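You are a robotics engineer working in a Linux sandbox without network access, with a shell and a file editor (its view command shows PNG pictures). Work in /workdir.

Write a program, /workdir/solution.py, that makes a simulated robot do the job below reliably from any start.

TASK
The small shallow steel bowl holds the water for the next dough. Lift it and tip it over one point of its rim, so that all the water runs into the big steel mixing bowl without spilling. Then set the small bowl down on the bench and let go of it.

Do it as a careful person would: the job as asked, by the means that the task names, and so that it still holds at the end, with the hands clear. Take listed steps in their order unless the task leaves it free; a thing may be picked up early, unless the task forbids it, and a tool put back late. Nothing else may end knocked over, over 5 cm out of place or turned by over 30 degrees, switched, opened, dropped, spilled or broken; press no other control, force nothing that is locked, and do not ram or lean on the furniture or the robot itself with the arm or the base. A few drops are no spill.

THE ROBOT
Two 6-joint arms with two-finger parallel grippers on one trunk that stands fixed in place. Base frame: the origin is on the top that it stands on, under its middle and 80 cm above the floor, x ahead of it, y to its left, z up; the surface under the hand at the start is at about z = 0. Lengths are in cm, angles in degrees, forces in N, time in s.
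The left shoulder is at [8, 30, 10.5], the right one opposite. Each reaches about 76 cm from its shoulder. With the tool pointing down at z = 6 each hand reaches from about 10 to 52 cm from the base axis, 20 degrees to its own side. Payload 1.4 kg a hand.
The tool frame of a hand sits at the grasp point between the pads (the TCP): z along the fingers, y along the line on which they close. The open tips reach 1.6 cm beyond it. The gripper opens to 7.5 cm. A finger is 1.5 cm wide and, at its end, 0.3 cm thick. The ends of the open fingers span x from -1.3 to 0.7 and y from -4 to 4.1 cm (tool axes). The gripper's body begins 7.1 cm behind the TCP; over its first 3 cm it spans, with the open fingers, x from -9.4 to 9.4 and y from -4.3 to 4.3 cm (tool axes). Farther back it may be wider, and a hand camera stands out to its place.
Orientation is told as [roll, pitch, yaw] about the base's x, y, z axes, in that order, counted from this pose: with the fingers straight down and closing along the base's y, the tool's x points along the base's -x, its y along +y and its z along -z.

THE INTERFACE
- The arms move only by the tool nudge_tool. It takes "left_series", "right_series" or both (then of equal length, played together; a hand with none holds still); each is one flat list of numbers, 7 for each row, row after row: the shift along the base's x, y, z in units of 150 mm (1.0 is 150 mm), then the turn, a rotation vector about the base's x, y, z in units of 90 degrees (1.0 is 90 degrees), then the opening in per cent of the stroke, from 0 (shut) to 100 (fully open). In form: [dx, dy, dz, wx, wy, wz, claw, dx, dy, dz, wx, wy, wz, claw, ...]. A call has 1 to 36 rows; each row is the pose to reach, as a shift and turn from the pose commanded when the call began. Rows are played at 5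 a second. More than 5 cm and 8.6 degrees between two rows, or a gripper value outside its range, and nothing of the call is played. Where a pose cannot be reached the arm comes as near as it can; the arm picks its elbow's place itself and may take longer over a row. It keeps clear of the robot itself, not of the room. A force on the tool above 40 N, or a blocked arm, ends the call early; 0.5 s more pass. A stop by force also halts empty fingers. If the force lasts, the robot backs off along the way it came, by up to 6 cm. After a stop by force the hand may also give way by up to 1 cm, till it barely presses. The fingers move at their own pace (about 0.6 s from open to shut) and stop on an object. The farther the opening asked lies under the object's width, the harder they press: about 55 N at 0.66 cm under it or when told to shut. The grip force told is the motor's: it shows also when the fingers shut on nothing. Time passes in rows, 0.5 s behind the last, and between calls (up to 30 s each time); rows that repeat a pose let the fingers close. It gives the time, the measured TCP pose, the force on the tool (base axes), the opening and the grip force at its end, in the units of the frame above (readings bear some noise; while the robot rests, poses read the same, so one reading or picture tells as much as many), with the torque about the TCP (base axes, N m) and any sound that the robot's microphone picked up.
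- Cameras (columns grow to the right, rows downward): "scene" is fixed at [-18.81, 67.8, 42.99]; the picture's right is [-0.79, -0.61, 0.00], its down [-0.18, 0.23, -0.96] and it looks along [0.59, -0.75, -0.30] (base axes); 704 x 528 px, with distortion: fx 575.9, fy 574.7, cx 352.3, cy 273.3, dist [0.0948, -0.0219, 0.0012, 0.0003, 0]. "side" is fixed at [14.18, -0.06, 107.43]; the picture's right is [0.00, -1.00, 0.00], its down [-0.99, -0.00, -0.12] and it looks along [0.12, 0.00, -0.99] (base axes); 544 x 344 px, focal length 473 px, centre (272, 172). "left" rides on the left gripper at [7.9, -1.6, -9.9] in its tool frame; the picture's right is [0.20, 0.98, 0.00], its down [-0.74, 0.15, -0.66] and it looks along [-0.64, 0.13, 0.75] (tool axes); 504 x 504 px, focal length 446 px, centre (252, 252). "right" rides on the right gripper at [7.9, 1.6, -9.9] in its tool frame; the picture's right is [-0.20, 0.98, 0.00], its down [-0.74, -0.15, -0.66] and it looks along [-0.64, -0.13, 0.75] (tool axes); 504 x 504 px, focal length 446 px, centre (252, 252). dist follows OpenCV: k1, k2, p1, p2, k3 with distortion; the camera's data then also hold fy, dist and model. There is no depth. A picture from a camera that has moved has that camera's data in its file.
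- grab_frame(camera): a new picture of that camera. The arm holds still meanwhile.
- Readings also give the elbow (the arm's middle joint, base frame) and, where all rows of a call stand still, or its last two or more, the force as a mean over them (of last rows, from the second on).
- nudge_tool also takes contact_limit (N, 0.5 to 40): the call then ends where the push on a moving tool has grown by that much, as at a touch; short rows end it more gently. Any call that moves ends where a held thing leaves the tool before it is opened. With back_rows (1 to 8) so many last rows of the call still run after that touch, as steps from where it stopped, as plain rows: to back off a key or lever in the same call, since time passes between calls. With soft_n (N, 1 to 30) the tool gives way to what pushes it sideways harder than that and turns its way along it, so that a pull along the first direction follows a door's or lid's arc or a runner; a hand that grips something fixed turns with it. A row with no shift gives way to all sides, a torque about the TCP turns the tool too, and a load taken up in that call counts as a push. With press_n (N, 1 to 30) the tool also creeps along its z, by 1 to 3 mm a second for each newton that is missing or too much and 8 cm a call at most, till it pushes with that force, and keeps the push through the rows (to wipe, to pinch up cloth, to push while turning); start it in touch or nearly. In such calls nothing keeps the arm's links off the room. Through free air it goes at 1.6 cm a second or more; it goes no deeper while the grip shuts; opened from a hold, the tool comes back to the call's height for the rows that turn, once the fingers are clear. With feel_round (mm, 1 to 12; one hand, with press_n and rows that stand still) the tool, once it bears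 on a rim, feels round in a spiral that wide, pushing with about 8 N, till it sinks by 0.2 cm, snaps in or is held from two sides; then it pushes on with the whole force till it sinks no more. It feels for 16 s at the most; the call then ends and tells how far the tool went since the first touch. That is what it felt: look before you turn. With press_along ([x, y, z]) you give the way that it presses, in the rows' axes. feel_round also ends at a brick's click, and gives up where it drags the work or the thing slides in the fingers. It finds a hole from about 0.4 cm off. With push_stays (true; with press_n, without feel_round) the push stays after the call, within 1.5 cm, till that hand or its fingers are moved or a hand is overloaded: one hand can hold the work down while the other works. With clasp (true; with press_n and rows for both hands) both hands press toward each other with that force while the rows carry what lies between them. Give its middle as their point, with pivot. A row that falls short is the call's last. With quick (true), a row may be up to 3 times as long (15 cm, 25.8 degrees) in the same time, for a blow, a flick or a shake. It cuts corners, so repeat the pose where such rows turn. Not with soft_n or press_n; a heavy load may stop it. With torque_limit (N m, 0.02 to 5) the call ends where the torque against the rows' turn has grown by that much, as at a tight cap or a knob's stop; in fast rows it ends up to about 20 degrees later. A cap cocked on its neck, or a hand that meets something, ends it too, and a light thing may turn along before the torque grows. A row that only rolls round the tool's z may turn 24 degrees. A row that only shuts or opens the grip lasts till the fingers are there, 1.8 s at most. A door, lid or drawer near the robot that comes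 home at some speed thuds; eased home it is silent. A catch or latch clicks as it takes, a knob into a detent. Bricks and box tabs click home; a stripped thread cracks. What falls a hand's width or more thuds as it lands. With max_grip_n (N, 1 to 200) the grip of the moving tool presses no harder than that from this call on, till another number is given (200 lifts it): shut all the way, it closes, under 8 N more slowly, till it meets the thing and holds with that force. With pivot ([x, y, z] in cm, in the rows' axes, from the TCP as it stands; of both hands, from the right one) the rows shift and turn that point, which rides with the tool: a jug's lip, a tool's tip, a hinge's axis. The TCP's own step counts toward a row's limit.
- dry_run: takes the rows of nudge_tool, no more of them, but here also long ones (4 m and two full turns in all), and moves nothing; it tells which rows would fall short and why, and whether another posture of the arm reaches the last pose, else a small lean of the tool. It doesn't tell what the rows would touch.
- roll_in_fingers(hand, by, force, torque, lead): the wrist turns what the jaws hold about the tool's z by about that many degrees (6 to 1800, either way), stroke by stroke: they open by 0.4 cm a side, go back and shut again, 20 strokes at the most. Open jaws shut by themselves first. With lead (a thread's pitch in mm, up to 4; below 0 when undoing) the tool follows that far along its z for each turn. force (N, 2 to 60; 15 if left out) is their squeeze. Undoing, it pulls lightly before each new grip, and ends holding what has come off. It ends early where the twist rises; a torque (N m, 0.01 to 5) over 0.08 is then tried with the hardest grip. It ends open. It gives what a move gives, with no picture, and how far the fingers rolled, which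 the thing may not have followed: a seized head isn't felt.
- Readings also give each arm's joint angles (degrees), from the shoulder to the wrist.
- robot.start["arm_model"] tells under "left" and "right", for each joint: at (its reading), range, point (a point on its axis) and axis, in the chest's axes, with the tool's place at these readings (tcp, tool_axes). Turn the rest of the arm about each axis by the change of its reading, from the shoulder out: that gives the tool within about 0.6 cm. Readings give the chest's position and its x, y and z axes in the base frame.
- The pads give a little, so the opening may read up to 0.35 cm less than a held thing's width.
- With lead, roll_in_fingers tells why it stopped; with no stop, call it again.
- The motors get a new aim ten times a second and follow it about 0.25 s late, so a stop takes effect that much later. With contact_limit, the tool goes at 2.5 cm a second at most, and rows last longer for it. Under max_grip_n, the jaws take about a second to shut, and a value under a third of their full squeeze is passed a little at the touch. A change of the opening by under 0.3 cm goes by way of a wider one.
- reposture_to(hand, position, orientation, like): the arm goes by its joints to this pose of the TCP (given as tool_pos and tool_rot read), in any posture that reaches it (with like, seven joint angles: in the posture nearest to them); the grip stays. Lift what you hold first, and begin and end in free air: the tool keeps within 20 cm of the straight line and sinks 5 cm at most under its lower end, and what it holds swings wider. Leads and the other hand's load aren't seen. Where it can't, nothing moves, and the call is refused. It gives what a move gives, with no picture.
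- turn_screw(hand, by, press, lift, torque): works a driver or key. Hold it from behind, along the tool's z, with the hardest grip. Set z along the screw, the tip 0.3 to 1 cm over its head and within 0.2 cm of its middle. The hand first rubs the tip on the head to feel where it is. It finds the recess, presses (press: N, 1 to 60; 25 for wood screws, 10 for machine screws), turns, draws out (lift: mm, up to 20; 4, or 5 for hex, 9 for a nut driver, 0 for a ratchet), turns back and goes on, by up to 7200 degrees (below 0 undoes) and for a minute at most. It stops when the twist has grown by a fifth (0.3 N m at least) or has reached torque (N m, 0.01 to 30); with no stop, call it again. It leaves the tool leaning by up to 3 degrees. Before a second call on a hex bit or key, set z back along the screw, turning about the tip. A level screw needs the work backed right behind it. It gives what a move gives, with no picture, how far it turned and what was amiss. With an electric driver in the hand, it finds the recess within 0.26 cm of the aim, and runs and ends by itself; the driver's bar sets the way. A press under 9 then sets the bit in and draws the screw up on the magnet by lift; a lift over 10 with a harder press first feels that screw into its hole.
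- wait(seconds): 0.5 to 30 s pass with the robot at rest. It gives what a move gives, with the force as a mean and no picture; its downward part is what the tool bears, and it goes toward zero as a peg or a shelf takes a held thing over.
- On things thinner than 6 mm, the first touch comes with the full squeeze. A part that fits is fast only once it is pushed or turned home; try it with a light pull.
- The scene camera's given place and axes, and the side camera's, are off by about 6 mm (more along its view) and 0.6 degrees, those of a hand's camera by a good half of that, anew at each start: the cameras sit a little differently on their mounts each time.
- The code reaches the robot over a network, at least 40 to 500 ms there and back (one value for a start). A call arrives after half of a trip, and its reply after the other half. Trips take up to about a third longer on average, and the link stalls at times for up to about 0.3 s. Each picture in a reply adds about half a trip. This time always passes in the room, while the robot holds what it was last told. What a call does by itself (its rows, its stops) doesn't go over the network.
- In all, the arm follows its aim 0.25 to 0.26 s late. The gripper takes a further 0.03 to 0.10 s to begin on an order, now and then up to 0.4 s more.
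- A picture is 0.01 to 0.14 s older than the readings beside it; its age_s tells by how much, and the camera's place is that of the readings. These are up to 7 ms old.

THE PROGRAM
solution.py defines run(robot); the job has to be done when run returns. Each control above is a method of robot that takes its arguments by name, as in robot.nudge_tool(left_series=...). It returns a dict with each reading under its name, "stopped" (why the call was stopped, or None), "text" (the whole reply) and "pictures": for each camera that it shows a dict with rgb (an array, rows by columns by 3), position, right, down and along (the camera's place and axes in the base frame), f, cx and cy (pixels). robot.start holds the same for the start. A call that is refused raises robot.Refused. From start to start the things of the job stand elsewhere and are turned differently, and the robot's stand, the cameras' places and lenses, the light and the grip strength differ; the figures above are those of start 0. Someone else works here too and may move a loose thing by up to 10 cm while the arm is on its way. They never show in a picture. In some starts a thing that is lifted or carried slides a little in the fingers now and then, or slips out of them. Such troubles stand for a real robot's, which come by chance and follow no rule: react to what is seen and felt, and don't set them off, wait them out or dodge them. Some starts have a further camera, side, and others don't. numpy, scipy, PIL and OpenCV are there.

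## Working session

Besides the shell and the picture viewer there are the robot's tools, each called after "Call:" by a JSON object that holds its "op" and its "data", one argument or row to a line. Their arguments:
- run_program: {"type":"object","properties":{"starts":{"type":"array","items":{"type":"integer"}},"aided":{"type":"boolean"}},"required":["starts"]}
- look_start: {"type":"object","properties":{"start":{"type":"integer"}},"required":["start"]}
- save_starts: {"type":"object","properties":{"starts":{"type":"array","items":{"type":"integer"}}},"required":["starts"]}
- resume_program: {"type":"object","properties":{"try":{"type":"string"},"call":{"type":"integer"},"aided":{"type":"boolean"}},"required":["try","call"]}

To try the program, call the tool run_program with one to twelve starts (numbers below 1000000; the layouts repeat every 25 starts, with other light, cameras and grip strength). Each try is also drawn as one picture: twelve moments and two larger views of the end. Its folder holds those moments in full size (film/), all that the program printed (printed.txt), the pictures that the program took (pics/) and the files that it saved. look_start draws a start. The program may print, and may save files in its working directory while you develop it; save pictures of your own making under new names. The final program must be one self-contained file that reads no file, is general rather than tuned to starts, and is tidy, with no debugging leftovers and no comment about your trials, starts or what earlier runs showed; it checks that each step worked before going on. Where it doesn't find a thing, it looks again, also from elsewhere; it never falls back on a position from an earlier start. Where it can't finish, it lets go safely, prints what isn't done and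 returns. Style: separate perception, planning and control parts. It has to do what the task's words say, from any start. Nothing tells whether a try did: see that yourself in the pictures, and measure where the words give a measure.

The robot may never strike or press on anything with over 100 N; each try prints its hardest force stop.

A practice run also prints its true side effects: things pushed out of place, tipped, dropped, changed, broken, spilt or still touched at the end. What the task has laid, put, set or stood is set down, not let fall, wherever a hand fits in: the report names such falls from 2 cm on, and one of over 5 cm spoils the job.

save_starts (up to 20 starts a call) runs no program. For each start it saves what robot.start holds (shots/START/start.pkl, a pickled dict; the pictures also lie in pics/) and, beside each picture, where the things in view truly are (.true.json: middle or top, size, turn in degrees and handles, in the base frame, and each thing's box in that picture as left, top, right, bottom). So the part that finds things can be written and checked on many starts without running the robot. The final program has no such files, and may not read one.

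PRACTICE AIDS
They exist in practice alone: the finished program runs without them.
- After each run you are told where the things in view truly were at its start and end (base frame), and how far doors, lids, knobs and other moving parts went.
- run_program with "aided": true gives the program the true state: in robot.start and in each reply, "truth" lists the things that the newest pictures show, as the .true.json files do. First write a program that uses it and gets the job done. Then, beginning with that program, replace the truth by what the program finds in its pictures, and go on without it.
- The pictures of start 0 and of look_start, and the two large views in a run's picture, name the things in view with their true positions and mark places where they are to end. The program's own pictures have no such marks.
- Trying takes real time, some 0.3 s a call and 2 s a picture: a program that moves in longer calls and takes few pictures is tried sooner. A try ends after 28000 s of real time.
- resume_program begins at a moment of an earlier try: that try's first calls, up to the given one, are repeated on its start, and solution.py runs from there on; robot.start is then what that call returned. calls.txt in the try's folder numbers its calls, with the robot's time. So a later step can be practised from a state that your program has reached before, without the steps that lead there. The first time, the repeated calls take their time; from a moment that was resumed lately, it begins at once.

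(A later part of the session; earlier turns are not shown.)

```bash
cd /workdir; cat src/b_perc.py; cat sm.py
```

```text
# ------------------------------------------------------------------------------------------------
# Perception: bowls are found by fitting their rim, a circle of known size, to the picture's edges
# ------------------------------------------------------------------------------------------------

RING = turn(np.outer(np.arange(0, 360, 3), UP))[:, :, 0]

# The outside of the small bowl, as a Bezier curve of radii and depths under the rim.
PROFILE = BPoly([[(5.5, 0.0)], [(4.96, 1.68)], [(4.85, 2.8)], [(2.63, 3.75)]], [0, 39])(range(40))
ARCS = np.radians(np.linspace((-62, 95, -68), (62, 265, 68), 60).T)  # round it, from a camera

# A finger as its hand's camera sees it (tool frame, y from the pad on): along the pad's far edge,
# across the tip and down the finger's back.
FINGER_OUTLINE = np.array([(-3.05, 0.09, -1.0), (-0.46, -0.04, 1.73), (0.78, -0.05, 1.6),
                           (0.78, 0.22, 1.6), (0.65, 0.74, -0.84), (0.53, 2.38, -4.5)])


@dataclass(frozen=True)
class Rim:
    """A rim's centre and axis. Its support is the share of its length that lay on edges."""
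    centre: np.ndarray
    axis: np.ndarray
    support: float = 0.0


class View:
    """One picture, its camera and its brightness gradient."""

    def __init__(self, picture):
        self.camera = picture
        axes = np.array([picture["right"], picture["down"], picture["along"]], float)
        self.pose = Pose(np.asarray(picture["position"], float), axes.T)
        grey = cv2.GaussianBlur(np.asarray(picture["rgb"], np.float32).mean(axis=2), (0, 0), 0.9)
        self.gx = cv2.Sobel(grey, cv2.CV_32F, 1, 0, scale=1 / 8)
        self.gy = cv2.Sobel(grey, cv2.CV_32F, 0, 1, scale=1 / 8)
        self.faint = max(1.5, 3 * float(np.median(np.hypot(self.gx, self.gy))))

    def project(self, points):
        cam = self.camera
        local = (points - self.pose.p) @ self.pose.R
        depth = np.maximum(local[..., 2], 0.1)
        x, y = np.clip(local[..., 0] / depth, -2, 2), np.clip(local[..., 1] / depth, -2, 2)
        if cam.get("dist") is not None:
            k1, k2, p1, p2, k3 = cam["dist"][:5]
            r2 = np.minimum(x * x + y * y, 1.0)
            gain = 1 + r2 * (k1 + r2 * (k2 + r2 * k3))
            x, y = (x * gain + 2 * p1 * x * y + p2 * (r2 + 2 * x * x),
                    y * gain + p1 * (r2 + 2 * y * y) + 2 * p2 * x * y)
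        return np.stack([cam["f"] * x + cam["cx"], cam.get("fy", cam["f"]) * y + cam["cy"]], -1)

    def pixels(self, length, places):
        """How long a length looks at the middle of these places."""
        middle = np.reshape(places, (-1, 3)).mean(axis=0)
        return length * self.camera["f"] / np.linalg.norm(middle - self.pose.p)

    def sample(self, image, pixels):
        return map_coordinates(image, [pixels[..., 1] - 0.5, pixels[..., 0] - 0.5], order=1)

    def blank(self, pixels):
        """Ignore the edges on and close round the thing that these pixels outline."""
        hull = cv2.convexHull(np.round(pixels).astype(np.int32).reshape(-1, 2))
        for gradient in (self.gx, self.gy):
            cv2.fillConvexPoly(gradient, hull, 0)
            cv2.polylines(gradient, [hull], True, 0, 24)

    def edge_strength(self, pixels, normals):
        """How steeply the picture darkens along the normals, where its edge runs across them."""
        gx, gy = self.sample(self.gx, pixels), self.sample(self.gy, pixels)
        across = -(gx * normals[..., 0] + gy * normals[..., 1])
        return across * (across / (np.hypot(gx, gy) + 1e-6)) ** 8 / self.faint


def outward_normals(outline):
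    tangent = np.roll(outline, -1, axis=-2) - np.roll(outline, 1, axis=-2)
    normals = np.stack([tangent[..., 1], -tangent[..., 0]], -1)
    area = (normals * outline).sum(axis=(-1, -2), keepdims=True)
    return normals * np.sign(area) / (np.linalg.norm(normals, axis=-1, keepdims=True) + 1e-9)


def joint_support(hits, rank=0):
    """The share of hits along an outline. Of several outlines, the weakest weighs most."""
    shares = hits.reshape(*hits.shape[:rank], -1, hits.shape[-1]).mean(axis=-1)
    return np.exp(np.log(shares + 0.1).mean(axis=-1)) - 0.1


def fit_outline(view, outline, size, reaches, darkening, brightening):
    """Pull closed outlines onto the edges within so many pixels of them, reach after reach.

    outline(state) gives their pixels; the state counts in standard deviations from the guess. Edges
    weigh by whether the picture darkens or brightens outward. Gives the state and the support.
    """
    def points(state):
        return outline(state).reshape(-1, 2)

    state = np.zeros(size)
    for reach in reaches:
        pixels, normals = points(state), outward_normals(outline(state)).reshape(-1, 2)
        steps = np.linspace(-reach, reach, min(8 * reach, 48) + 1)
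        probes = pixels[:, None] + steps[:, None] * normals[:, None]
        strength = view.edge_strength(probes, normals[:, None])
        strength = np.maximum(darkening * strength, -brightening * strength)
        best = np.argmax(strength * np.exp(-0.5 * (steps / reach) ** 2), axis=1)
        index = np.arange(len(best))
        edges = probes[index, best]
        seen = (strength[index, best] > 1) & (best > 0) & (best < len(steps) - 1)
        slopes = np.stack([((points(state + 0.01 * d) - pixels) * normals).sum(1) / 0.01
                           for d in np.eye(size)], 1)
        for width in np.maximum(0.6, reach * np.array([0.5, 0.3, 0.2, 0.15])):
            miss = ((edges - points(state)) * normals).sum(1)
            weight = seen / (1 + (miss / width) ** 2) ** 2 / (2 * width) ** 2
            state = state + np.linalg.solve(slopes.T @ (slopes * weight[:, None]) + np.eye(size),
                                            slopes.T @ (weight * miss) - state)
    miss = ((edges - points(state)) * normals).sum(1)
    return state, joint_support((seen & (np.abs(miss) < 1.0)).reshape(outline(state).shape[:-1]))


def fit_rim(view, shape, guess, place_sd, tilt_sd, reaches, backlit=False):
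    """The rim near a guess that is trusted to place_sd (cm along x, y, z) and tilt_sd (degrees).

    A rim is brighter than what lies outside it, unless it is backlit by a wall.
    """
    frame = turn_onto(UP, guess.axis)
    ring = shape.radius * RING @ frame.T
    scale = np.r_[np.broadcast_to(place_sd, 3), tilt_sd, tilt_sd]

    def lean(state):
        return turn(frame[:, :2] @ (state * scale)[3:])

    def outline(state):
        return view.project(guess.centre + (state * scale)[:3] + ring @ lean(state).T)

    state, support = fit_outline(view, outline, 5, reaches, 1.0, 0.6 * backlit)
    return Rim(guess.centre + (state * scale)[:3], lean(state) @ guess.axis, support)


def fit_mount(view, tool, gap):
    """A hand camera's true pose in the tool frame and its support, by the fingers that it sees."""
    corners = FINGER_OUTLINE + [0, gap / 2, 0]
    finger = np.vstack([np.linspace(a, b, count, endpoint=False)
                        for a, b, count in zip(corners, corners[1:], (16, 5, 3, 10, 16))])
    fingers = np.vstack([finger[::-1] * [1, -1, 1], finger])
    stated = tool.inverse() @ view.pose

    def mount(state):
        return stated @ Pose(state[:3] * [0.4, 0.4, 0.8], turn(0.3 * state[3:]))

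    def outline(state):
        return view.project((view.pose @ mount(state).inverse()).at(fingers))

    state, support = fit_outline(view, outline, 6, (48, 32, 20, 12, 6, 3, 2), 0.0, 1.0)
    return mount(state), support


def best_outlines(view, outlines, rank, slack, count, backlit=False):
    """Where in a grid (of this rank) the outlines lie best on edges, give or take slack pixels."""
    normals = outward_normals(outlines)
    sectors = 12
    sector = np.round(np.arctan2(normals[..., 1], normals[..., 0]) * sectors / (2 * np.pi))
    steepness = np.hypot(view.gx, view.gy) + 1e-6
    score = np.zeros(sector.shape)
    for k in range(sectors):
        angle = 2 * np.pi * k / sectors
        facing = -(view.gx * np.cos(angle) + view.gy * np.sin(angle)) / steepness
        facing = np.maximum(facing, -0.95 * backlit * facing)
        edges = (facing ** 8 * np.minimum(steepness / (4 * view.faint), 1)).astype(np.float32)
        edges = cv2.dilate(edges, np.ones((2 * int(slack) + 1,) * 2, np.uint8))
        chosen = sector % sectors == k
        score[chosen] = view.sample(cv2.GaussianBlur(edges, (0, 0), slack / 2), outlines[chosen])
    score = joint_support(score, rank)
    peaks = np.argwhere((score == maximum_filter(score, 3)) & (score > 0.05))
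    return sorted(map(tuple, peaks), key=lambda index: -score[index])[:count]


def find_standing(view, shape, low, high, step, tilt_sd, allowed=lambda centre: True):
    """The best-supported rim of a bowl that stands on the bench within a box, or None."""
    x, y = np.meshgrid(np.arange(low[0], high[0], step), np.arange(low[1], high[1], step))
    places = np.stack([x, y, np.full_like(x, shape.height)], -1)
    outlines = view.project(places[..., None, :] + shape.radius * RING[::3])
    best = None
    for index in best_outlines(view, outlines, 2, max(1.0, view.pixels(step / 2, places)), 10):
        reach = int(max(5, view.pixels(1.5 * step, places[index])))
        reaches = (reach, max(4, 2 * reach // 3), max(3, reach // 3), 3, 2)
        rim = fit_rim(view, shape, Rim(places[index], UP), (3.0, 3.0, 1.0), tilt_sd, reaches)
        plausible = (shape.height / 2 < rim.centre[2] < shape.height + 4.0
                     and angle_between(rim.axis, UP) < 4 * tilt_sd and allowed(rim.centre))
        if plausible and (best is None or rim.support > best.support):
            best = rim
    return best


def bowl_outlines(view, bowl):
    """The small bowl's near rim, far rim and belly, in pixels. Seen from below it has none."""
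    eye = bowl.inverse().at(view.pose.p)
    if eye[2] < 0.5:
        return np.zeros((*ARCS.shape, 2))
    angles = np.arctan2(eye[1], eye[0]) + ARCS
    near, far, belly = np.stack([np.cos(angles), np.sin(angles), 0 * angles], -1)
    radii, depths = PROFILE.T
    grazed = np.argmin(((belly @ eye)[:, None] - radii) / (eye[2] + depths), axis=1)
    belly = radii[grazed, None] * belly - depths[grazed, None] * UP
    return view.project(bowl.at(np.stack([SMALL.radius * near, SMALL.radius * far, belly])))


def find_held(view, meant):
    """The pinched small bowl's pose and its support, given the pose that it was meant to have.

    Between the pads it can slide down and pivot; it can only sag, swivel or shift a little.
    """
    def slid(down, pivot, sag, swivel=0.0, shift=0.0):
        R = turn(WALL @ [pivot, sag, swivel])
        return meant @ Pose(PINCH - R @ PINCH + WALL @ [shift, 0, -down], R)

    grid = np.stack(np.meshgrid(np.arange(-0.6, 2.5, 0.2), np.arange(-25, 26, 2.5),
                                (-3.0, 0.0, 3.0)), -1)
    outlines = np.array([bowl_outlines(view, slid(*x))[:, ::2] for x in grid.reshape(-1, 3)])
    best, best_support = meant, 0.0
    for index in best_outlines(view, outlines.reshape(*grid.shape[:3], 3, -1, 2), 3, 4.0, 8, True):
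        def bowl(state):
            return slid(*np.r_[grid[index], 0, 0] + state * [0.3, 4.0, 2.0, 3.0, 0.1])

        state, support = fit_outline(view, lambda x: bowl_outlines(view, bowl(x)), 5,
                                     (12, 7, 4, 2), 1.0, 0.6)
        if support > best_support:
            best, best_support = bowl(state), support
    return best, best_support


BENCH = (np.array([5.0, -45.0]), np.array([60.0, 62.0]))  # where the bowls are looked for


class Eyes:
    """Takes pictures and finds the bowls in them. What is not seen well enough comes as None."""

    def __init__(self, robot, hand):
        self.robot, self.hand = robot, hand
        self.fixed = [name for name in ("side", "scene") if name in robot.start["pictures"]]
        self.mount = None

    def view(self, camera):
        return View(self.robot.grab_frame(camera=camera)["pictures"][camera])

    def hand_view(self):
        view = self.view(self.hand.name)
        view.pose = self.hand.pose @ self.mount
        return view

    def calibrate(self):
        """Learn where the hand's camera sits. The fingers need something bright behind them."""
        mount, support = fit_mount(self.view(self.hand.name), self.hand.read_pose, self.hand.gap)
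        DBG("mount", mount.p, support)
        if support >= 0.7:
            self.mount = mount

    def survey(self, shape, allowed):
        """A standing bowl's centre in the fixed cameras, and by how much it may be off."""
        for camera in self.fixed:
            view = self.view(camera)
            rim = find_standing(view, shape, *BENCH, 0.8, 0.7, allowed)
            DBG("survey", camera, shape.name, rim)
            if rim and rim.support >= (0.65 if shape is SMALL else 0.5):
                return rim.centre, 1.3 / unit(view.pose.p - rim.centre)[2]
        return None, np.inf

    def standing(self, shape, place, span, allowed=lambda centre: True):
        """A standing bowl's rim in the hand's camera, within span of a place."""
        step = min(0.2 + span / 30, 0.8)
        rim = find_standing(self.hand_view(), shape, place - span, place + span, step, 3.0, allowed)
        DBG("standing", shape.name, rim)
        return rim if rim and rim.support >= 0.5 else None

    def still_there(self, centre):
        """The small bowl's rim from close by, where only part of it is in the picture."""
        rim = fit_rim(self.hand_view(), SMALL, Rim(centre, UP), 0.4, 1.5, (24, 14, 7, 3, 2), True)
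        DBG("near", rim, rim.centre - centre)
        return rim if rim.support >= 0.36 and np.linalg.norm(rim.centre - centre) < 1.2 else None

    def under_held(self, bowl, place):
        """The mixing bowl's centre, from the part of its rim that shows past the held bowl."""
        view = self.hand_view()
        view.blank(bowl_outlines(view, bowl))
        rim = find_standing(view, BIG, place - 13.0, place + 13.0, 0.6, 2.0,
                            lambda centre: flat_distance(centre, place) < 13.0)
        DBG("under", rim)
        return rim.centre if rim and rim.support >= 0.09 else None

    def held(self, meant):
        bowl, support = find_held(self.hand_view(), meant)
        D = meant.inverse() @ bowl
        DBG("held", support, "shift", WALL.T @ (D.at(PINCH) - PINCH), "rot", WALL.T @ rotvec_of(D.R))
        return bowl if support >= 0.3 else None


import sys,re
# compact summary of dev runs
for run in sys.argv[1:]:
    print('==',run);out=[];gap='';t=''
    for l in open(run+'/printed.txt'):
        l=l.rstrip()
        m=re.match(r'\s+\[(\d+) t(\d+)\].*gap ([\d.-]+) F (\[.*?\]) (.*)',l)
        if m:
            t,gap=m.group(2),m.group(3)
            if m.group(5).strip(): out.append('\n !%s %s\n'%(m.group(1),m.group(5)[:110]))
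            continue
        m=re.match(r"\s+\[(\d+) pic \w+\] (.*)",l)
        if m:
            tr=dict((a,(b,c)) for a,b,c in eval(m.group(2) or '[]'));idx=m.group(1)
            for k in tr:
                if k in globals().setdefault('prev'+run,{}) and k=='steel' and max(abs(x-y) for x,y in zip(tr[k][0],globals()['prev'+run][k][0]))>0.6: out.append('\n MOVED big %s\n'%(tr[k],))
                globals()['prev'+run][k]=tr[k]
            continue
        m=re.match(r'\s+held ([\d.]+) shift \[(.*?)\] rot \[(.*?)\]',l)
        if m:
            s=[float(x) for x in m.group(2).split()];r=[float(x) for x in m.group(3).split()]
            out.append('[#%s t%s g%s s%s dn%.1f pv%.0f sg%.0f T%s]'%(idx,t,gap,m.group(1),-s[2],r[0],r[1],tr.get('small',('','?'))[1]));continue
        m=re.match(r'\s+(near|standing small bowl|standing mixing bowl|under|survey \w+ \w+) .*\] ([\d.]+)( \[.*)?$',l)
        if m:
            c=re.search(r'\[(.*?)\]',l).group(1).split()
            k='steel' if ('mixing' in l or 'under' in l) else 'small'
            e=''
            if k in tr and m.group(1)!='near': e='(%.1f,%.1f)'%(float(c[0])-tr[k][0][0],float(c[1])-tr[k][0][1])
            out.append('%s:%s%s'%(''.join(w[:3] for w in m.group(1).split()[:3]),m.group(2),e));continue
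        m=re.match(r'\s+Grip\(side=(-?\d), lean=(\d+)',l)
        if m: out.append('G(%s,%s)'%m.groups());continue
        if re.match(r'\s+(off|Pour|mount)',l): continue
        out.append('\n '+l.strip()[:150]+' @%s\n'%t)
    print(' '.join(out))
```

```bash
cd /workdir; sed -i 's/F (\\\[.\*?\\\]) (\.\*)/F (\\[.*?\\]) ?(.*)/' sm.py; grep -n "gap (" sm.py; ls runs; cat > gf.py <<'E'
import sys,pickle
for run in sys.argv[1:]:
    log=pickle.load(open(run+'/log.pkl','rb'))
    print('==',run)
    out=[]
    for i,(name,kw,o,last) in enumerate(log):
        if 'left_finger_gap' in o and name!='grab_frame' and o['left_finger_gap']<2.5:
            out.append('#%d t%.0f g%.2f f%.0f'%(i+1,o['time'],o['left_finger_gap'],o['left_grip_force']))
    print(' | '.join(out))
E
python3 gf.py runs/010* runs/009* runs/008*
```

```text
7:        m=re.match(r'\s+\[(\d+) t(\d+)\].*gap ([\d.-]+) F (\[.*?\]) ?(.*)',l)
003_start5
004_start5
005_start0
005_start12
005_start4
005_start7
006_start0
007_start0
007_start12
007_start2
007_start5
007_start7
007_start9
008_start0
008_start4
008_start7
009_start1
009_start10
009_start19
009_start2
009_start3
009_start5
009_start6
009_start8
010_start11
010_start12
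010_start19
010_start3
010_start7
010_start9
== runs/010_start11
#16 t35 g0.69 f50 | #17 t38 g0.69 f50 | #19 t42 g0.69 f51 | #23 t49 g0.54 f44 | #26 t59 g0.45 f38 | #27 t61 g0.45 f37 | #29 t67 g0.48 f37 | #30 t72 g0.00 f43
== runs/010_start12
#14 t32 g0.62 f41 | #15 t35 g0.61 f39 | #18 t39 g0.37 f51 | #22 t46 g0.37 f51 | #25 t55 g0.35 f51 | #26 t57 g0.35 f51 | #28 t63 g0.35 f52 | #29 t67 g0.35 f51 | #31 t71 g0.35 f51 | #33 t74 g0.35 f51
== runs/010_start19
#17 t40 g0.50 f60 | #18 t43 g0.50 f60 | #20 t47 g0.26 f60 | #23 t54 g0.26 f60 | #25 t60 g0.26 f60 | #27 t65 g0.26 f60 | #29 t68 g0.26 f60 | #43 t102 g0.63 f54 | #44 t105 g0.60 f50 | #46 t108 g0.60 f50 | #49 t115 g0.60 f50 | #52 t124 g0.53 f48 | #53 t126 g0.53 f48 | #55 t132 g0.53 f47 | #56 t137 g0.19 f60 | #58 t140 g0.19 f60 | #60 t143 g0.19 f60
== runs/010_start3
#14 t28 g0.66 f44 | #15 t31 g0.66 f45 | #17 t35 g0.60 f38 | #20 t41 g0.60 f38 | #23 t50 g0.53 f36 | #24 t52 g0.53 f36 | #26 t57 g0.53 f36 | #27 t62 g0.43 f56 | #29 t65 g0.43 f56 | #31 t68 g0.43 f56
== runs/010_start7
#18 t32 g0.43 f54 | #19 t35 g0.43 f55 | #21 t38 g0.24 f54 | #23 t41 g0.24 f54 | #25 t45 g0.24 f54 | #42 t80 g0.30 f54 | #43 t82 g0.30 f54 | #45 t86 g0.26 f54 | #48 t90 g0.27 f54 | #50 t95 g0.27 f54 | #52 t99 g0.27 f54 | #54 t102 g0.27 f54 | #71 t139 g0.27 f54 | #72 t141 g0.27 f54 | #74 t145 g0.26 f54 | #77 t149 g0.26 f54 | #80 t158 g0.24 f54 | #81 t160 g0.24 f54 | #83 t166 g0.25 f54 | #84 t170 g0.24 f54 | #86 t173 g0.24 f55 | #88 t177 g0.25 f54
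== runs/010_start9
#16 t32 g0.74 f43 | #17 t35 g0.74 f43 | #19 t39 g0.74 f42 | #22 t45 g0.74 f42 | #25 t54 g0.75 f40 | #26 t56 g0.75 f40 | #28 t62 g0.71 f40 | #29 t66 g0.71 f40 | #31 t70 g0.71 f40 | #33 t73 g0.71 f40
== runs/009_start1
#13 t31 g0.43 f52 | #14 t34 g0.43 f52 | #16 t39 g0.43 f52 | #19 t46 g0.43 f52 | #22 t56 g0.39 f52 | #23 t59 g0.39 f52 | #25 t67 g0.39 f52 | #27 t69 g0.39 f52 | #28 t74 g0.39 f52 | #29 t78 g0.39 f52 | #31 t81 g0.39 f52
== runs/009_start10
#13 t26 g0.28 f50 | #14 t29 g0.28 f50 | #16 t33 g0.25 f50 | #19 t41 g0.23 f50 | #22 t50 g0.17 f50 | #23 t53 g0.17 f51 | #25 t59 g0.17 f50 | #27 t61 g0.17 f50 | #28 t67 g0.17 f50 | #29 t70 g0.17 f50 | #31 t72 g0.17 f50
== runs/009_start19
#16 t32 g0.45 f60 | #17 t34 g0.45 f61 | #19 t38 g0.45 f60 | #22 t46 g0.45 f60 | #25 t55 g0.35 f60 | #26 t58 g0.35 f61 | #28 t65 g0.32 f60 | #30 t67 g0.32 f60 | #31 t73 g0.33 f60 | #32 t75 g0.00 f46 | #33 t76 g0.00 f46
== runs/009_start2
#13 t29 g0.44 f57 | #14 t31 g0.44 f57 | #16 t36 g0.44 f57 | #19 t41 g0.44 f57 | #22 t51 g0.41 f57 | #23 t54 g0.41 f57 | #25 t61 g0.41 f57 | #27 t64 g0.41 f57 | #28 t67 g0.41 f57 | #29 t70 g0.41 f57 | #31 t74 g0.41 f57
== runs/009_start3
#13 t41 g0.33 f10 | #14 t43 g0.33 f10 | #16 t47 g0.29 f9 | #19 t54 g0.29 f8 | #22 t62 g0.28 f8 | #23 t65 g0.28 f8 | #25 t72 g0.26 f7 | #27 t74 g0.26 f7 | #28 t79 g0.02 f43 | #29 t79 g0.02 f43
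== runs/009_start5
#15 t32 g0.28 f56 | #16 t35 g0.28 f57 | #18 t39 g0.28 f57 | #21 t46 g0.28 f57 | #24 t55 g0.23 f57 | #25 t59 g0.23 f57 | #27 t66 g0.23 f56 | #29 t69 g0.24 f56 | #30 t73 g0.24 f57 | #31 t75 g0.24 f57 | #33 t79 g0.24 f57
== runs/009_start6
#15 t32 g0.38 f58 | #16 t34 g0.38 f58 | #18 t38 g0.38 f57 | #21 t44 g0.38 f58 | #24 t54 g0.33 f58 | #25 t57 g0.33 f58 | #27 t64 g0.32 f58 | #29 t66 g0.32 f58 | #30 t70 g0.32 f58 | #31 t72 g0.32 f58 | #33 t76 g0.32 f58
== runs/009_start8
#15 t28 g0.38 f54 | #16 t30 g0.38 f54 | #18 t34 g0.38 f54 | #21 t39 g0.38 f54 | #24 t48 g0.33 f54 | #25 t51 g0.33 f54 | #27 t58 g0.34 f54 | #29 t60 g0.34 f54 | #30 t64 g0.34 f54 | #31 t66 g0.34 f55 | #33 t69 g0.34 f54
== runs/008_start0
#13 t25 g0.41 f55 | #14 t27 g0.41 f55 | #16 t31 g0.41 f55 | #18 t32 g0.41 f55 | #19 t35 g0.41 f55 | #21 t39 g0.41 f55 | #34 t66 g0.41 f55 | #35 t68 g0.41 f56 | #37 t72 g0.41 f55 | #40 t77 g0.41 f55 | #43 t86 g0.39 f54 | #44 t89 g0.39 f55 | #46 t95 g0.39 f55 | #48 t97 g0.39 f55 | #49 t101 g0.39 f55 | #50 t102 g0.39 f55 | #52 t106 g0.39 f55
== runs/008_start4
#13 t31 g0.46 f53 | #14 t33 g0.46 f53 | #16 t38 g0.46 f53 | #19 t45 g0.41 f53 | #22 t55 g0.42 f53 | #23 t59 g0.42 f53 | #25 t67 g0.42 f53 | #27 t69 g0.42 f53 | #28 t74 g0.42 f53 | #29 t76 g0.42 f53 | #31 t80 g0.42 f53
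== runs/008_start7
#13 t27 g0.39 f54 | #14 t29 g0.39 f54 | #16 t33 g0.39 f54 | #19 t38 g0.22 f54 | #22 t47 g0.24 f54 | #23 t50 g0.24 f54 | #25 t56 g0.21 f54 | #27 t58 g0.21 f54 | #28 t62 g0.21 f53 | #29 t64 g0.21 f54 | #31 t67 g0.21 f54
```

```bash
cd /workdir; ls runs/010_start11 runs/010_start11/film; cat runs/010_start11/calls.txt | cut -c1-160 | tail -25; python3 sm.py runs/010_start11 runs/010_start3 runs/010_start19 runs/009_start3 runs/009_start19
```

```text
runs/010_start11:
calls.txt
film
film.png
log.pkl
pics
printed.txt
solution.py

runs/010_start11/film:
00_0s.png
01_7s.png
02_17s.png
03_24s.png
04_35s.png
05_42s.png
06_50s.png
07_59s.png
08_67s.png
09_76s.png
10_81s.png
11_81s.png
12 23.5 s nudge_tool
13 23.9 s grab_frame
14 26.0 s nudge_tool
15 26.3 s grab_frame
16 35.3 s nudge_tool
17 37.9 s nudge_tool
18 38.2 s grab_frame
19 41.6 s nudge_tool
20 41.9 s grab_frame
21 42.8 s grab_frame
22 43.8 s dry_run
23 49.4 s nudge_tool
24 49.6 s grab_frame
25 50.5 s grab_frame
26 59.0 s nudge_tool
27 61.3 s wait
28 61.6 s grab_frame
29 66.8 s nudge_tool
30 71.6 s nudge_tool
31 75.8 s nudge_tool
32 76.2 s grab_frame
33 79.3 s nudge_tool
34 79.5 s grab_frame
35 80.3 s grab_frame
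36 80.8 s grab_frame
== runs/010_start11
sursidmix:1.00(-0.5,0.5) sursidsma:1.00(-0.5,-0.1) G(-1,30) stasmabow:0.80(-0.0,0.5) nea:0.68 nea:0.54 nea:0.56 [#18 t38 g0.69 s0.46 dn-0.1 pv-1 sg-1 T2] [#20 t42 g0.69 s0.3 dn-0.2 pv-0 sg-3 T1] [#21 t42 g0.69 s0.3 dn-0.2 pv-1 sg-3 T1] [#24 t49 g0.54 s0.34 dn0.1 pv0 sg0 T6] sursidmix:0.87(-0.5,0.5) [#28 t61 g0.45 s0.41 dn0.3 pv-0 sg4 T93] 
 !30 stopped in row 18 (left hand): the held thing left the tool; the commanded pose is now the measured one ['hear
 
 Trouble: the left arm was stopped (stopped in row 18 (left hand): the held thing left the tool; the commanded pose is now the measured one). @72
 stasmabow:0.06(16.3,2.2) sursidsma:0.92(-0.2,-0.4) 
 Done: the water is poured and the small bowl stands on the bench. @79

== runs/010_start3
sursidmix:1.00(-0.1,-0.7) sursidsma:1.00(-0.1,-1.0) G(-1,30) stasmabow:0.76(-0.1,0.6) nea:0.62 nea:0.53 [#16 t31 g0.66 s0.44 dn-0.0 pv-1 sg-0 T1] [#18 t35 g0.6 s0.4 dn0.2 pv-4 sg1 T4] [#21 t41 g0.6 s0.35 dn0.1 pv-1 sg-0 T2] sursidmix:0.90(-0.1,-0.7) [#25 t52 g0.53 s0.42 dn0.2 pv-2 sg2 T94] [#28 t62 g0.43 s0.4 dn0.6 pv-3 sg3 T4] [#30 t65 g0.43 s0.4 dn0.6 pv-3 sg3 T1] stasmabow:0.69(0.1,0.5) 
 Done: the water is poured and the small bowl stands on the bench. @81

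== runs/010_start19
sursidmix:1.00(0.8,0.5) sursidsma:0.58(9.7,-4.2) surscesma:1.00(-1.2,0.1) G(-1,30) stasmabow:0.73(-0.6,-0.4) nea:0.65 nea:0.56 nea:0.56 [#19 t43 g0.5 s0.54 dn0.2 pv0 sg-0 T2] [#21 t47 g0.26 s0.53 dn0.8 pv-3 sg3 T6] [#24 t54 g0.26 s0.44 dn0.9 pv-0 sg3 T3] 
 Trouble: the small bowl has slid too far down the fingers. @54
 [#26 t60 g0.26 s0.53 dn0.9 pv-1 sg4 T2] [#28 t65 g0.26 s0.54 dn0.9 pv0 sg3 T0] sursidmix:1.00(0.8,0.5) sursidsma:0.55(0.8,0.4) surscesma:1.00(-1.4,0.3) G(-1,30) stasmabow:0.76(-0.0,-0.2) nea:0.64 nea:0.56 [#45 t105 g0.6 s0.45 dn0.2 pv1 sg-1 T2] [#47 t108 g0.6 s0.49 dn0.1 pv1 sg-1 T1] [#50 t115 g0.6 s0.47 dn0.1 pv1 sg-1 T3] sursidmix:0.90(0.8,0.5) [#54 t126 g0.53 s0.43 dn0.1 pv0 sg-0 T97] [#57 t137 g0.19 s0.51 dn0.6 pv4 sg4 T7] [#59 t140 g0.19 s0.53 dn0.6 pv4 sg4 T1] stasmabow:0.72(-0.2,-0.1) 
 Done: the water is poured and the small bowl stands on the bench. @157

== runs/009_start3
sursidmix:1.00(-0.1,-0.7) sursidsma:1.00(-0.1,-1.0) G(-1,30) stasmabow:0.75(-0.1,0.6) nea:0.62 nea:0.56 [#15 t43 g0.33 s0.56 dn-0.1 pv-1 sg0 T0] [#17 t47 g0.29 s0.42 dn0.5 pv-0 sg0 T2] [#20 t54 g0.29 s0.45 dn0.5 pv0 sg-0 T2] sursidmix:0.90(-0.1,-0.7) [#24 t65 g0.28 s0.56 dn1.0 pv-2 sg1 T95] [#26 t72 g0.26 s0.44 dn1.5 pv-3 sg-1 T2] 
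 !28  ['heard: thud']
 
 !29 stopped in row 1 (left hand): the held thing left the tool; the commanded pose is now the measured one ['stopp
 
 Trouble: the left arm was stopped (stopped in row 1 (left hand): the held thing left the tool; the commanded pose is now the measured one). @79
 
 standing small bowl None @83
 sursidsma:1.00(0.0,-0.9) 
 Done @88

== runs/009_start19
sursidmix:1.00(0.8,0.5) sursidsma:0.58(9.8,-4.0) surscesma:1.00(-1.2,0.1) G(-1,30) stasmabow:0.74(-0.5,-0.3) nea:0.67 nea:0.54 nea:0.57 [#18 t34 g0.45 s0.55 dn-0.1 pv-1 sg2 T2] [#20 t38 g0.45 s0.51 dn-0.1 pv-1 sg2 T1] [#23 t46 g0.45 s0.42 dn-0.1 pv-1 sg2 T3] sursidmix:0.89(0.8,0.5) [#27 t58 g0.35 s0.44 dn-0.1 pv1 sg3 T98] [#29 t65 g0.32 s0.4 dn-0.1 pv1 sg3 T2] 
 Trouble: the small bowl is not in the fingers. @75
 
 !33 stopped in row 1 (left hand): the held thing left the tool; the commanded pose is now the measured one ['stopp
 
 Traceback (most recent call last): @76
 
 File "solution.py", line 954, in run @76
 
 job.go_on() @76
 
 ~~~~~~~~~^^ @76
 
 File "solution.py", line 944, in go_on @76
 
 self.let_go() @76
 
 ~~~~~~~~~~~^^ @76
 
 File "solution.py", line 926, in let_go @76
 
 self.set_down() @76
 
 ~~~~~~~~~~~~~^^ @76
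 
 File "solution.py", line 910, in set_down @76
 
 self.look_in_hand() @76
 
 ~~~~~~~~~~~~~~~~~^^ @76
 
 File "solution.py", line 829, in look_in_hand @76
 
 raise Trouble("the small bowl is not in the fingers") @76
 
 <run_path>.Trouble: the small bowl is not in the fingers @76
 
  @76
 
 During handling of the above exception, another exception occurred: @76
 
  @76
 
 Traceback (most recent call last): @76
 
 File "solution.py", line 987, in run @76
 
 try: _run(spy) @76
 
 ~~~~^^^^^ @76
 
 File "solution.py", line 959, in run @76
 
 job.let_go() @76
 
 ~~~~~~~~~~^^ @76
 
 File "solution.py", line 928, in let_go @76
 
 self.withdraw() @76
 
 ~~~~~~~~~~~~~^^ @76
 
 File "solution.py", line 917, in withdraw @76
 
 hand.work_fingers(SHUTTING[::-2]) @76
 
 ~~~~~~~~~~~~~~~~~^^^^^^^^^^^^^^^^ @76
 
 File "solution.py", line 716, in work_fingers @76
 
 self.play([self.pose] * len(openings), openings) @76
 
 ~~~~~~~~~^^^^^^^^^^^^^^^^^^^^^^^^^^^^^^^^^^^^^^^ @76
 
 File "solution.py", line 690, in play @76
 
 raise Trouble(f"the {self.name} arm was stopped ({self.reading['stopped']})") @76
 
 <run_path>.Trouble: the left arm was stopped (stopped in row 1 (left hand): the held thing left the tool; the commanded pose is now the measured one) @76
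 
  @76
```

```bash
cd /workdir; python3 - <<'E'
import pickle
for run,idx in (('runs/010_start11',(29,30,31)),('runs/009_start3',(13,28,29)),('runs/009_start19',(31,32,33))):
    log=pickle.load(open(run+'/log.pkl','rb'))
    print('=====',run)
    for i in idx:
        name,kw,o,last=log[i-1]
        n=len(kw.get('left_series',[]))//7
        print(i,name,n,'rows');print('\n'.join(l for l in o['text'].split('\n') if not l.startswith(('right_','chest'))))
        print([k for k in o if not k.startswith(('left','right'))])
E
```

```text
===== runs/010_start11
29 nudge_tool 19 rows
time: 66.8
left_tool_pos: [27.65, -9.25, 19.76]
left_tool_rot: [20.7, -27.9, -90.8]
left_ft_force: [2.4, -4.1, 2.6]
left_torque: [0.01, 0.13, -0.05]
left_finger_gap: 0.48
left_grip_force: 37.3
left_joint angles: [66.2, 19.0, 0.0, 70.3, 57.3, 97.9, -21.8]
left_elbow: [10.16, 20.39, 35.48]
left joints allow a turn about the tool's z of: [90.0, -140.0]
['stopped', 'text', 'time', 'chest position', 'chest axes', 'truth', 'pictures']
30 nudge_tool 18 rows
time: 71.6
left_tool_pos: [26.62, 26.89, 20.05]
left_tool_rot: [22.9, -29.0, -26.9]
left_ft_force: [0.7, 0.1, -0.3]
left_torque: [-0.01, 0.0, 0.0]
left_finger_gap: 0.0
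left_grip_force: 43.4
left_joint angles: [26.6, -29.7, 0.0, 113.5, 67.2, 112.8, -0.2]
left_elbow: [-3.88, 35.01, 33.33]
left joints allow a turn about the tool's z of: [130.0, -130.0]
heard: thud
stopped in row 18 (left hand): the held thing left the tool; the commanded pose is now the measured one
['stopped', 'text', 'time', 'chest position', 'chest axes', 'heard', 'stopped in row 18 (left hand)', 'truth', 'pictures']
31 nudge_tool 16 rows
time: 75.8
left_tool_pos: [26.62, 26.89, 20.06]
left_tool_rot: [22.9, -29.0, -26.9]
left_ft_force: [0.0, 0.8, -0.2]
left_mean force: [0.03, 0.05, 0.05]
left_torque: [0.02, -0.01, 0.0]
left_finger_gap: 2.81
left_grip_force: 0.0
left_joint angles: [26.6, -29.7, 0.0, 113.4, 67.2, 112.8, -0.2]
left_elbow: [-3.88, 35.01, 33.33]
left joints allow a turn about the tool's z of: [130.0, -130.0]
['stopped', 'text', 'time', 'chest position', 'chest axes', 'truth', 'pictures']
===== runs/009_start3
13 nudge_tool 32 rows
time: 40.6
left_tool_pos: [31.59, 24.32, 3.4]
left_tool_rot: [24.3, -26.0, -0.7]
left_ft_force: [0.5, 0.3, -0.1]
left_mean force: [-0.01, -0.02, -0.04]
left_torque: [-0.03, 0.01, -0.02]
left_finger_gap: 0.33
left_grip_force: 9.8
left_joint angles: [28.7, -0.6, 0.0, 129.5, 40.0, 123.4, 30.3]
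left_elbow: [7.8, 29.1, 36.77]
left joints allow a turn about the tool's z of: [160.0, -90.0]
['stopped', 'text', 'time', 'chest position', 'chest axes', 'truth', 'pictures']
28 nudge_tool 19 rows
time: 78.7
left_tool_pos: [28.43, 25.42, 22.04]
left_tool_rot: [27.2, -29.2, -54.4]
left_ft_force: [0.2, -1.0, 0.5]
left_torque: [-0.01, -0.01, 0.02]
left_finger_gap: 0.02
left_grip_force: 43.2
left_joint angles: [23.6, -32.2, 0.0, 112.4, 61.8, 99.8, -27.0]
left_elbow: [-5.0, 34.6, 32.79]
left joints allow a turn about the tool's z of: [90.0, -160.0]
heard: thud
['stopped', 'text', 'time', 'chest position', 'chest axes', 'heard', 'truth', 'pictures']
29 nudge_tool 14 rows
time: 79.4
left_tool_pos: [28.44, 25.41, 22.04]
left_tool_rot: [27.2, -29.2, -54.4]
left_ft_force: [-0.7, -0.7, -0.8]
left_torque: [-0.01, 0.03, 0.0]
left_finger_gap: 0.02
left_grip_force: 43.3
left_joint angles: [23.6, -32.2, 0.0, 112.4, 61.8, 99.9, -27.0]
left_elbow: [-5.0, 34.6, 32.79]
left joints allow a turn about the tool's z of: [90.0, -160.0]
stopped in row 1 (left hand): the held thing left the tool; the commanded pose is now the measured one
['stopped', 'text', 'time', 'chest position', 'chest axes', 'stopped in row 1 (left hand)', 'truth', 'pictures']
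===== runs/009_start19
31 nudge_tool 25 rows
time: 73.1
left_tool_pos: [28.74, 39.28, 20.34]
left_tool_rot: [20.7, -24.4, 5.3]
left_ft_force: [1.2, 0.5, -1.2]
left_torque: [-0.01, -0.04, -0.01]
left_finger_gap: 0.33
left_grip_force: 60.3
left_joint angles: [-8.7, -18.1, 0.0, 104.8, 67.8, 109.2, -3.3]
left_elbow: [0.01, 28.9, 35.74]
left joints allow a turn about the tool's z of: [120.0, -130.0]
['stopped', 'text', 'time', 'chest position', 'chest axes', 'truth', 'pictures']
32 nudge_tool 8 rows
time: 75.4
left_tool_pos: [27.05, 37.98, 6.73]
left_tool_rot: [20.4, -23.9, 33.5]
left_ft_force: [-0.5, -0.3, 1.3]
left_torque: [-0.01, 0.05, -0.03]
left_finger_gap: 0.0
left_grip_force: 45.5
left_joint angles: [-4.8, -11.8, 0.0, 130.1, 50.8, 119.3, 30.3]
left_elbow: [2.62, 29.78, 36.25]
left joints allow a turn about the tool's z of: [160.0, -90.0]
['stopped', 'text', 'time', 'chest position', 'chest axes', 'truth', 'pictures']
33 nudge_tool 16 rows
time: 76.2
left_tool_pos: [27.05, 37.99, 6.74]
left_tool_rot: [20.4, -23.9, 33.5]
left_ft_force: [1.0, 0.1, 0.6]
left_mean force: [-0.07, 0.06, 1.62]
left_torque: [0.0, -0.01, 0.03]
left_finger_gap: 0.0
left_grip_force: 45.8
left_joint angles: [-4.8, -11.8, 0.0, 130.1, 50.8, 119.2, 30.2]
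left_elbow: [2.62, 29.78, 36.25]
left joints allow a turn about the tool's z of: [160.0, -90.0]
stopped in row 1 (left hand): the held thing left the tool; the commanded pose is now the measured one
['stopped', 'text', 'time', 'chest position', 'chest axes', 'stopped in row 1 (left hand)', 'truth', 'pictures']
```

View /workdir/runs/010_start11/film.png

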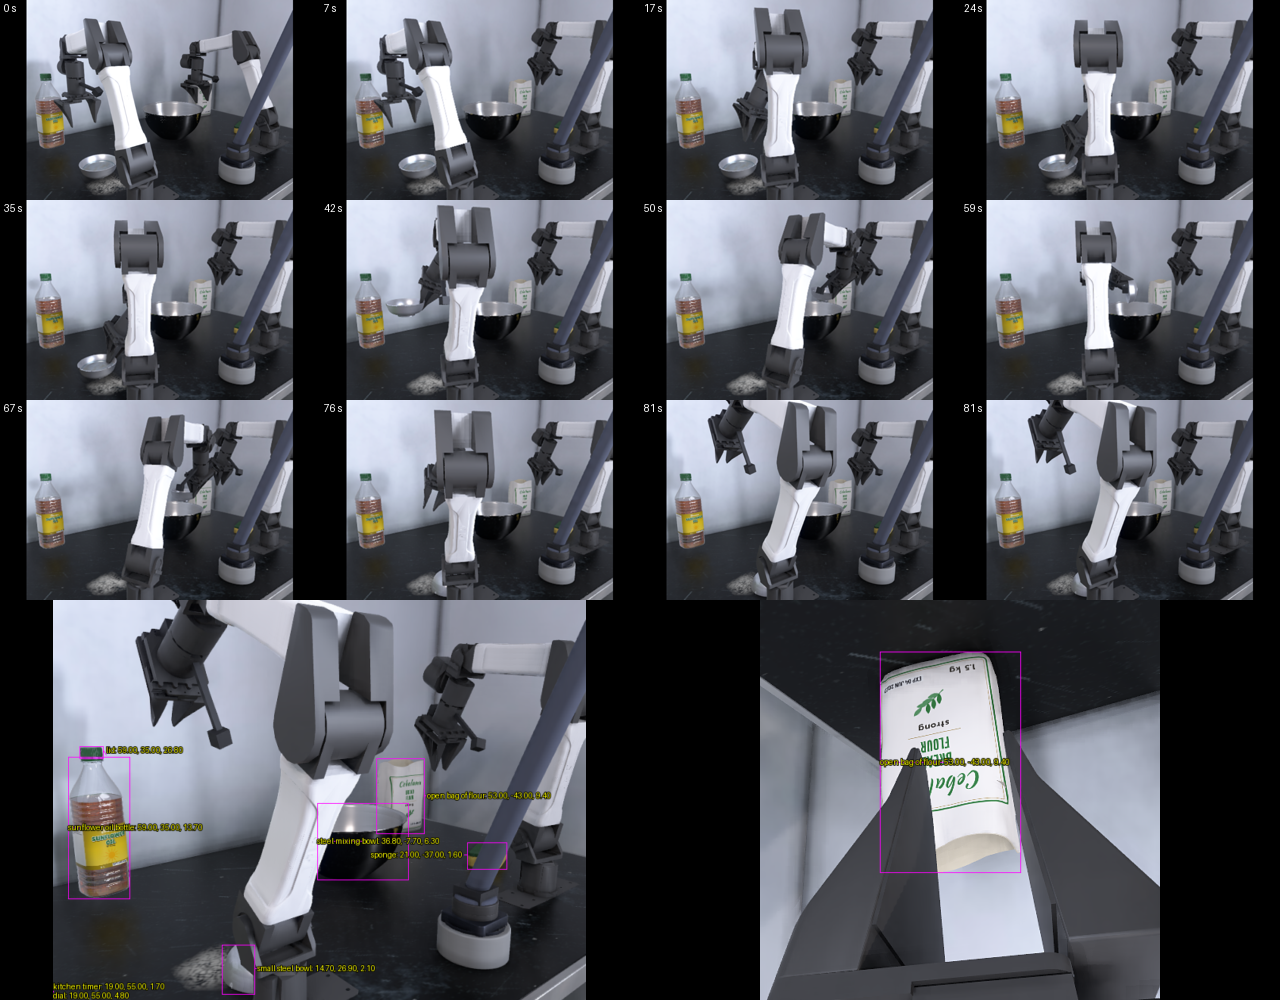

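```bash
cd /workdir; ls runs/010_start11/pics; python3 - <<'E'
import pickle
log=pickle.load(open('runs/010_start11/log.pkl','rb'))
for i in (28,29,30,31,32,34,35):
    name,kw,o,last=log[i-1]
    print(i,name,[ (t['name'],t.get('centre'),t.get('tilt')) for t in o.get('truth',[]) if 'bowl' in t['name']])
print(log[34][2]['truth'])
E
```

```text
000_left.json
000_left.png
000_right.json
000_right.png
000_scene.json
000_scene.png
000_side.json
000_side.png
006_left.json
006_left.png
007_side.json
007_side.png
008_side.json
008_side.png
011_left.json
011_left.png
013_left.json
013_left.png
016_left.json
016_left.png
018_left.json
018_left.png
022_left.json
022_left.png
025_left.json
025_left.png
026_left.json
026_left.png
030_left.json
030_left.png
031_side.json
031_side.png
035_left.json
035_left.png
041_left.json
041_left.png
043_side.json
043_side.png
044_side.json
044_side.png
045_scene.json
045_scene.png
28 grab_frame [('small steel bowl', [36.6, -7.0, 20.3], 93), ('steel mixing bowl', [36.8, -7.7, 6.3], 0)]
29 nudge_tool [('small steel bowl', [32.0, -9.4, 18.4], 2), ('steel mixing bowl', [36.8, -7.7, 6.3], 0)]
30 nudge_tool [('small steel bowl', [14.7, 26.9, 2.1], 180), ('steel mixing bowl', [36.8, -7.7, 6.3], 0)]
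31 nudge_tool [('small steel bowl', [14.7, 26.9, 2.1], 180), ('steel mixing bowl', [36.8, -7.7, 6.3], 0)]
32 grab_frame [('small steel bowl', [14.7, 26.9, 2.1], 180), ('steel mixing bowl', [36.8, -7.7, 6.3], 0)]
34 grab_frame [('small steel bowl', [14.7, 26.9, 2.1], 180), ('steel mixing bowl', [36.8, -7.7, 6.3], 0)]
35 grab_frame [('small steel bowl', [14.7, 26.9, 2.1], 180), ('steel mixing bowl', [36.8, -7.7, 6.3], 0)]
[{'name': 'small steel bowl', 'centre': [14.7, 26.9, 2.1], 'size': [11.0, 10.7, 4.1], 'yaw': 98.0, 'tilt': 180, 'foot_top_z': [0.0, 4.1]}, {'name': 'steel mixing bowl', 'centre': [36.8, -7.7, 6.3], 'size': [26.0, 25.6, 12.5], 'yaw': 53.0, 'tilt': 0, 'foot_top_z': [0.0, 12.5]}, {'name': 'sponge', 'centre': [21.0, -37.0, 1.6], 'corners': [[25.3, -40.2, 0.3], [22.3, -31.8, 0.3], [16.7, -33.8, 1.7], [19.7, -42.2, 2.9]], 'top_z': 3.2}, {'name': 'open bag of flour', 'centre': [53.0, -43.0, 9.4], 'size': [12.1, 8.1, 18.8], 'yaw': -98.0, 'tilt': 0, 'foot_top_z': [0.0, 18.8]}, {'name': 'lid', 'centre': [59.0, 35.0, 26.8], 'size': [3.7, 3.7, 1.8], 'yaw': -80.0, 'tilt': 0, 'foot_top_z': [25.9, 27.7]}, {'name': 'sunflower oil bottle', 'centre': [59.0, 35.0, 13.7], 'size': [8.0, 8.0, 27.3], 'yaw': -80.0, 'tilt': 0, 'foot_top_z': [0.0, 27.3]}, {'name': 'bread bags box', 'centre': [41.0, 62.0, 12.0], 'size': [20.0, 26.0, 24.0], 'yaw': -94.0, 'tilt': 0, 'foot_top_z': [0.0, 24.0]}, {'name': 'dial', 'centre': [19.0, 55.0, 4.8], 'moves': 'turns', 'axis': [0.0, 0.0, -1.0], 'pivot': [19.0, 55.0, 3.9], 'now': 0.0, 'shut_open': [0.0, 355.0]}, {'name': 'kitchen timer', 'centre': [19.0, 55.0, 1.7], 'size': [6.2, 6.2, 3.4], 'yaw': -90.0, 'tilt': 0, 'foot_top_z': [0.0, 3.5]}]
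```

```bash
cd /workdir; python3 - <<'E'
import pickle,glob,numpy as np
for run in sorted(glob.glob('runs/0*')):
    try: log=pickle.load(open(run+'/log.pkl','rb'))
    except Exception as e: continue
    t=0
    for i,x in enumerate(log):
        name,kw,o=x[:3]
        if name=='nudge_tool' and 'left_series' in kw:
            s=np.reshape(kw['left_series'],(-1,7))
            if s[-1,6]==0 and s[0,6]>0:
                print(run,i+1,len(s),'rows %.1f s'%(o['time']-t),'gap',o['left_finger_gap'],'F',o['left_grip_force'],{k:v for k,v in kw.items() if 'series' not in k},s[-4:,6].round(1))
        t=o.get('time',t)
E
diff src_v2/a_head.py src/a_head.py; diff src_v2/c_plan.py src/c_plan.py | head -40
```

```text
5a6
> from contextlib import suppress
99,100c100,101
< WALL = turn([0, 19.0, 0])  # the axes of its flared wall there: outward, along the rim, up the wall
< PINCH = np.array([SMALL.radius - 0.2, 0, 0]) - 0.8 * WALL[:, 2]  # the middle of the pinched patch
---
> WALL = turn([0, 22.0, 0])  # the axes of its flared wall there: outward, along the rim, up the wall
> PINCH = np.array([SMALL.radius - 0.2, 0, 0]) - 1.6 * WALL[:, 2]  # the middle of the pinched patch
6c6,7
< HOVER = 3.5  # of the hand over its gripping place, before and after gripping
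---
> HOVER = 4.5  # of the open hand over its gripping place
> LOW = 3.0  # of the held bowl over its standing place
102c103
<         upright = replace(self, lean=15.0).hold().shifted([-2.0, self.side, 7.0])
---
>         upright = replace(self, lean=15.0).hold().shifted([-1.7, self.side, 7.8])
208c209
<                 room = self.room([[x, x.shifted(2 * HOVER * UP)] for x in grasps], big)
---
>                 room = self.room([[x, x.shifted(1.5 * HOVER * UP)] for x in grasps], big)
250a252,264
> 
>     def landings(self, home, hold, big):
>         """Poses in which to stand the held bowl: where it stood, unless the mixing bowl is too near."""
>         away = bearing(home.p - big)
>         shifts = [np.zeros(3)] + [far * turn((away + aside) * UP)[:, 0]
>                                   for far in (4.0, 8.0) for aside in (-45, 0, 45)]
>         spots, costs = [], []
>         for shift, swivel in product(shifts, range(-60, 61, 15)):
>             spots.append(Pose(home.p + shift, turn(swivel * UP) @ home.R))
>             costs.append(3.0 * np.linalg.norm(shift) + abs(swivel) / 2)
>         routes = [[spot.shifted(rise * UP) @ hold for rise in (0.0, 8.0)] for spot in spots]
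>         gaps = flat_distance(np.array([spot.p for spot in spots]), big) - BIG.radius - SMALL.radius
>         return self.ranked(spots, np.minimum(self.room(routes, big), DEGREES_PER_CM * gaps), costs)Traceback (most recent call last):
  File "<stdin>", line 7, in <module>
KeyError: slice(None, 3, None)
```

```bash
cd /workdir; python3 - <<'E'
import pickle,glob,numpy as np
for run in sorted(glob.glob('runs/0*')):
    try: log=pickle.load(open(run+'/log.pkl','rb'))
    except Exception as e: continue
    if not isinstance(log,list) or isinstance(log[0],dict): continue
    t=0
    for i,x in enumerate(log):
        name,kw,o=x[:3]
        if name=='nudge_tool' and 'left_series' in kw:
            s=np.reshape(kw['left_series'],(-1,7))
            if s[-1,6]==0 and s[0,6]>0:
                print(run,i+1,len(s),'rows %.1f s'%(o['time']-t),'gap',o['left_finger_gap'],'F',o['left_grip_force'],{k:v for k,v in kw.items() if 'series' not in k},s[-4:,6].round(1))
        t=o.get('time',t)
E
```

```text
runs/008_start0 13 32 rows 8.3 s gap 0.41 F 54.9 {} [1.4 0.7 0.  0. ]
runs/008_start0 34 32 rows 7.8 s gap 0.41 F 55.3 {} [1.4 0.7 0.  0. ]
runs/008_start4 13 32 rows 9.0 s gap 0.46 F 52.8 {} [1.4 0.7 0.  0. ]
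runs/008_start7 13 32 rows 9.4 s gap 0.39 F 53.9 {} [1.4 0.7 0.  0. ]
runs/009_start1 13 32 rows 8.9 s gap 0.43 F 52.3 {} [1.4 0.7 0.  0. ]
runs/009_start10 13 32 rows 8.2 s gap 0.28 F 49.9 {} [1.4 0.7 0.  0. ]
runs/009_start19 16 32 rows 8.6 s gap 0.45 F 59.7 {} [1.4 0.7 0.  0. ]
runs/009_start2 13 32 rows 9.1 s gap 0.44 F 56.9 {} [1.4 0.7 0.  0. ]
runs/009_start3 13 32 rows 23.0 s gap 0.33 F 9.8 {} [1.4 0.7 0.  0. ]
runs/009_start5 15 32 rows 9.3 s gap 0.28 F 56.5 {} [1.4 0.7 0.  0. ]
runs/009_start6 15 32 rows 9.0 s gap 0.38 F 58.4 {} [1.4 0.7 0.  0. ]
runs/009_start8 15 32 rows 7.9 s gap 0.38 F 54.1 {} [1.4 0.7 0.  0. ]
runs/010_start11 16 32 rows 9.3 s gap 0.69 F 50.2 {} [1.4 0.7 0.  0. ]
runs/010_start12 14 32 rows 8.5 s gap 0.62 F 40.9 {} [1.4 0.7 0.  0. ]
runs/010_start19 17 32 rows 13.7 s gap 0.5 F 59.9 {} [1.4 0.7 0.  0. ]
runs/010_start19 43 32 rows 8.0 s gap 0.63 F 53.8 {} [1.4 0.7 0.  0. ]
runs/010_start3 14 32 rows 8.1 s gap 0.66 F 44.3 {} [1.4 0.7 0.  0. ]
runs/010_start7 18 32 rows 8.3 s gap 0.43 F 54.0 {} [1.4 0.7 0.  0. ]
runs/010_start7 42 32 rows 8.5 s gap 0.3 F 54.3 {} [1.4 0.7 0.  0. ]
runs/010_start7 71 32 rows 8.6 s gap 0.27 F 54.3 {} [1.4 0.7 0.  0. ]
runs/010_start9 16 32 rows 8.1 s gap 0.74 F 43.4 {} [1.4 0.7 0.  0. ]
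```

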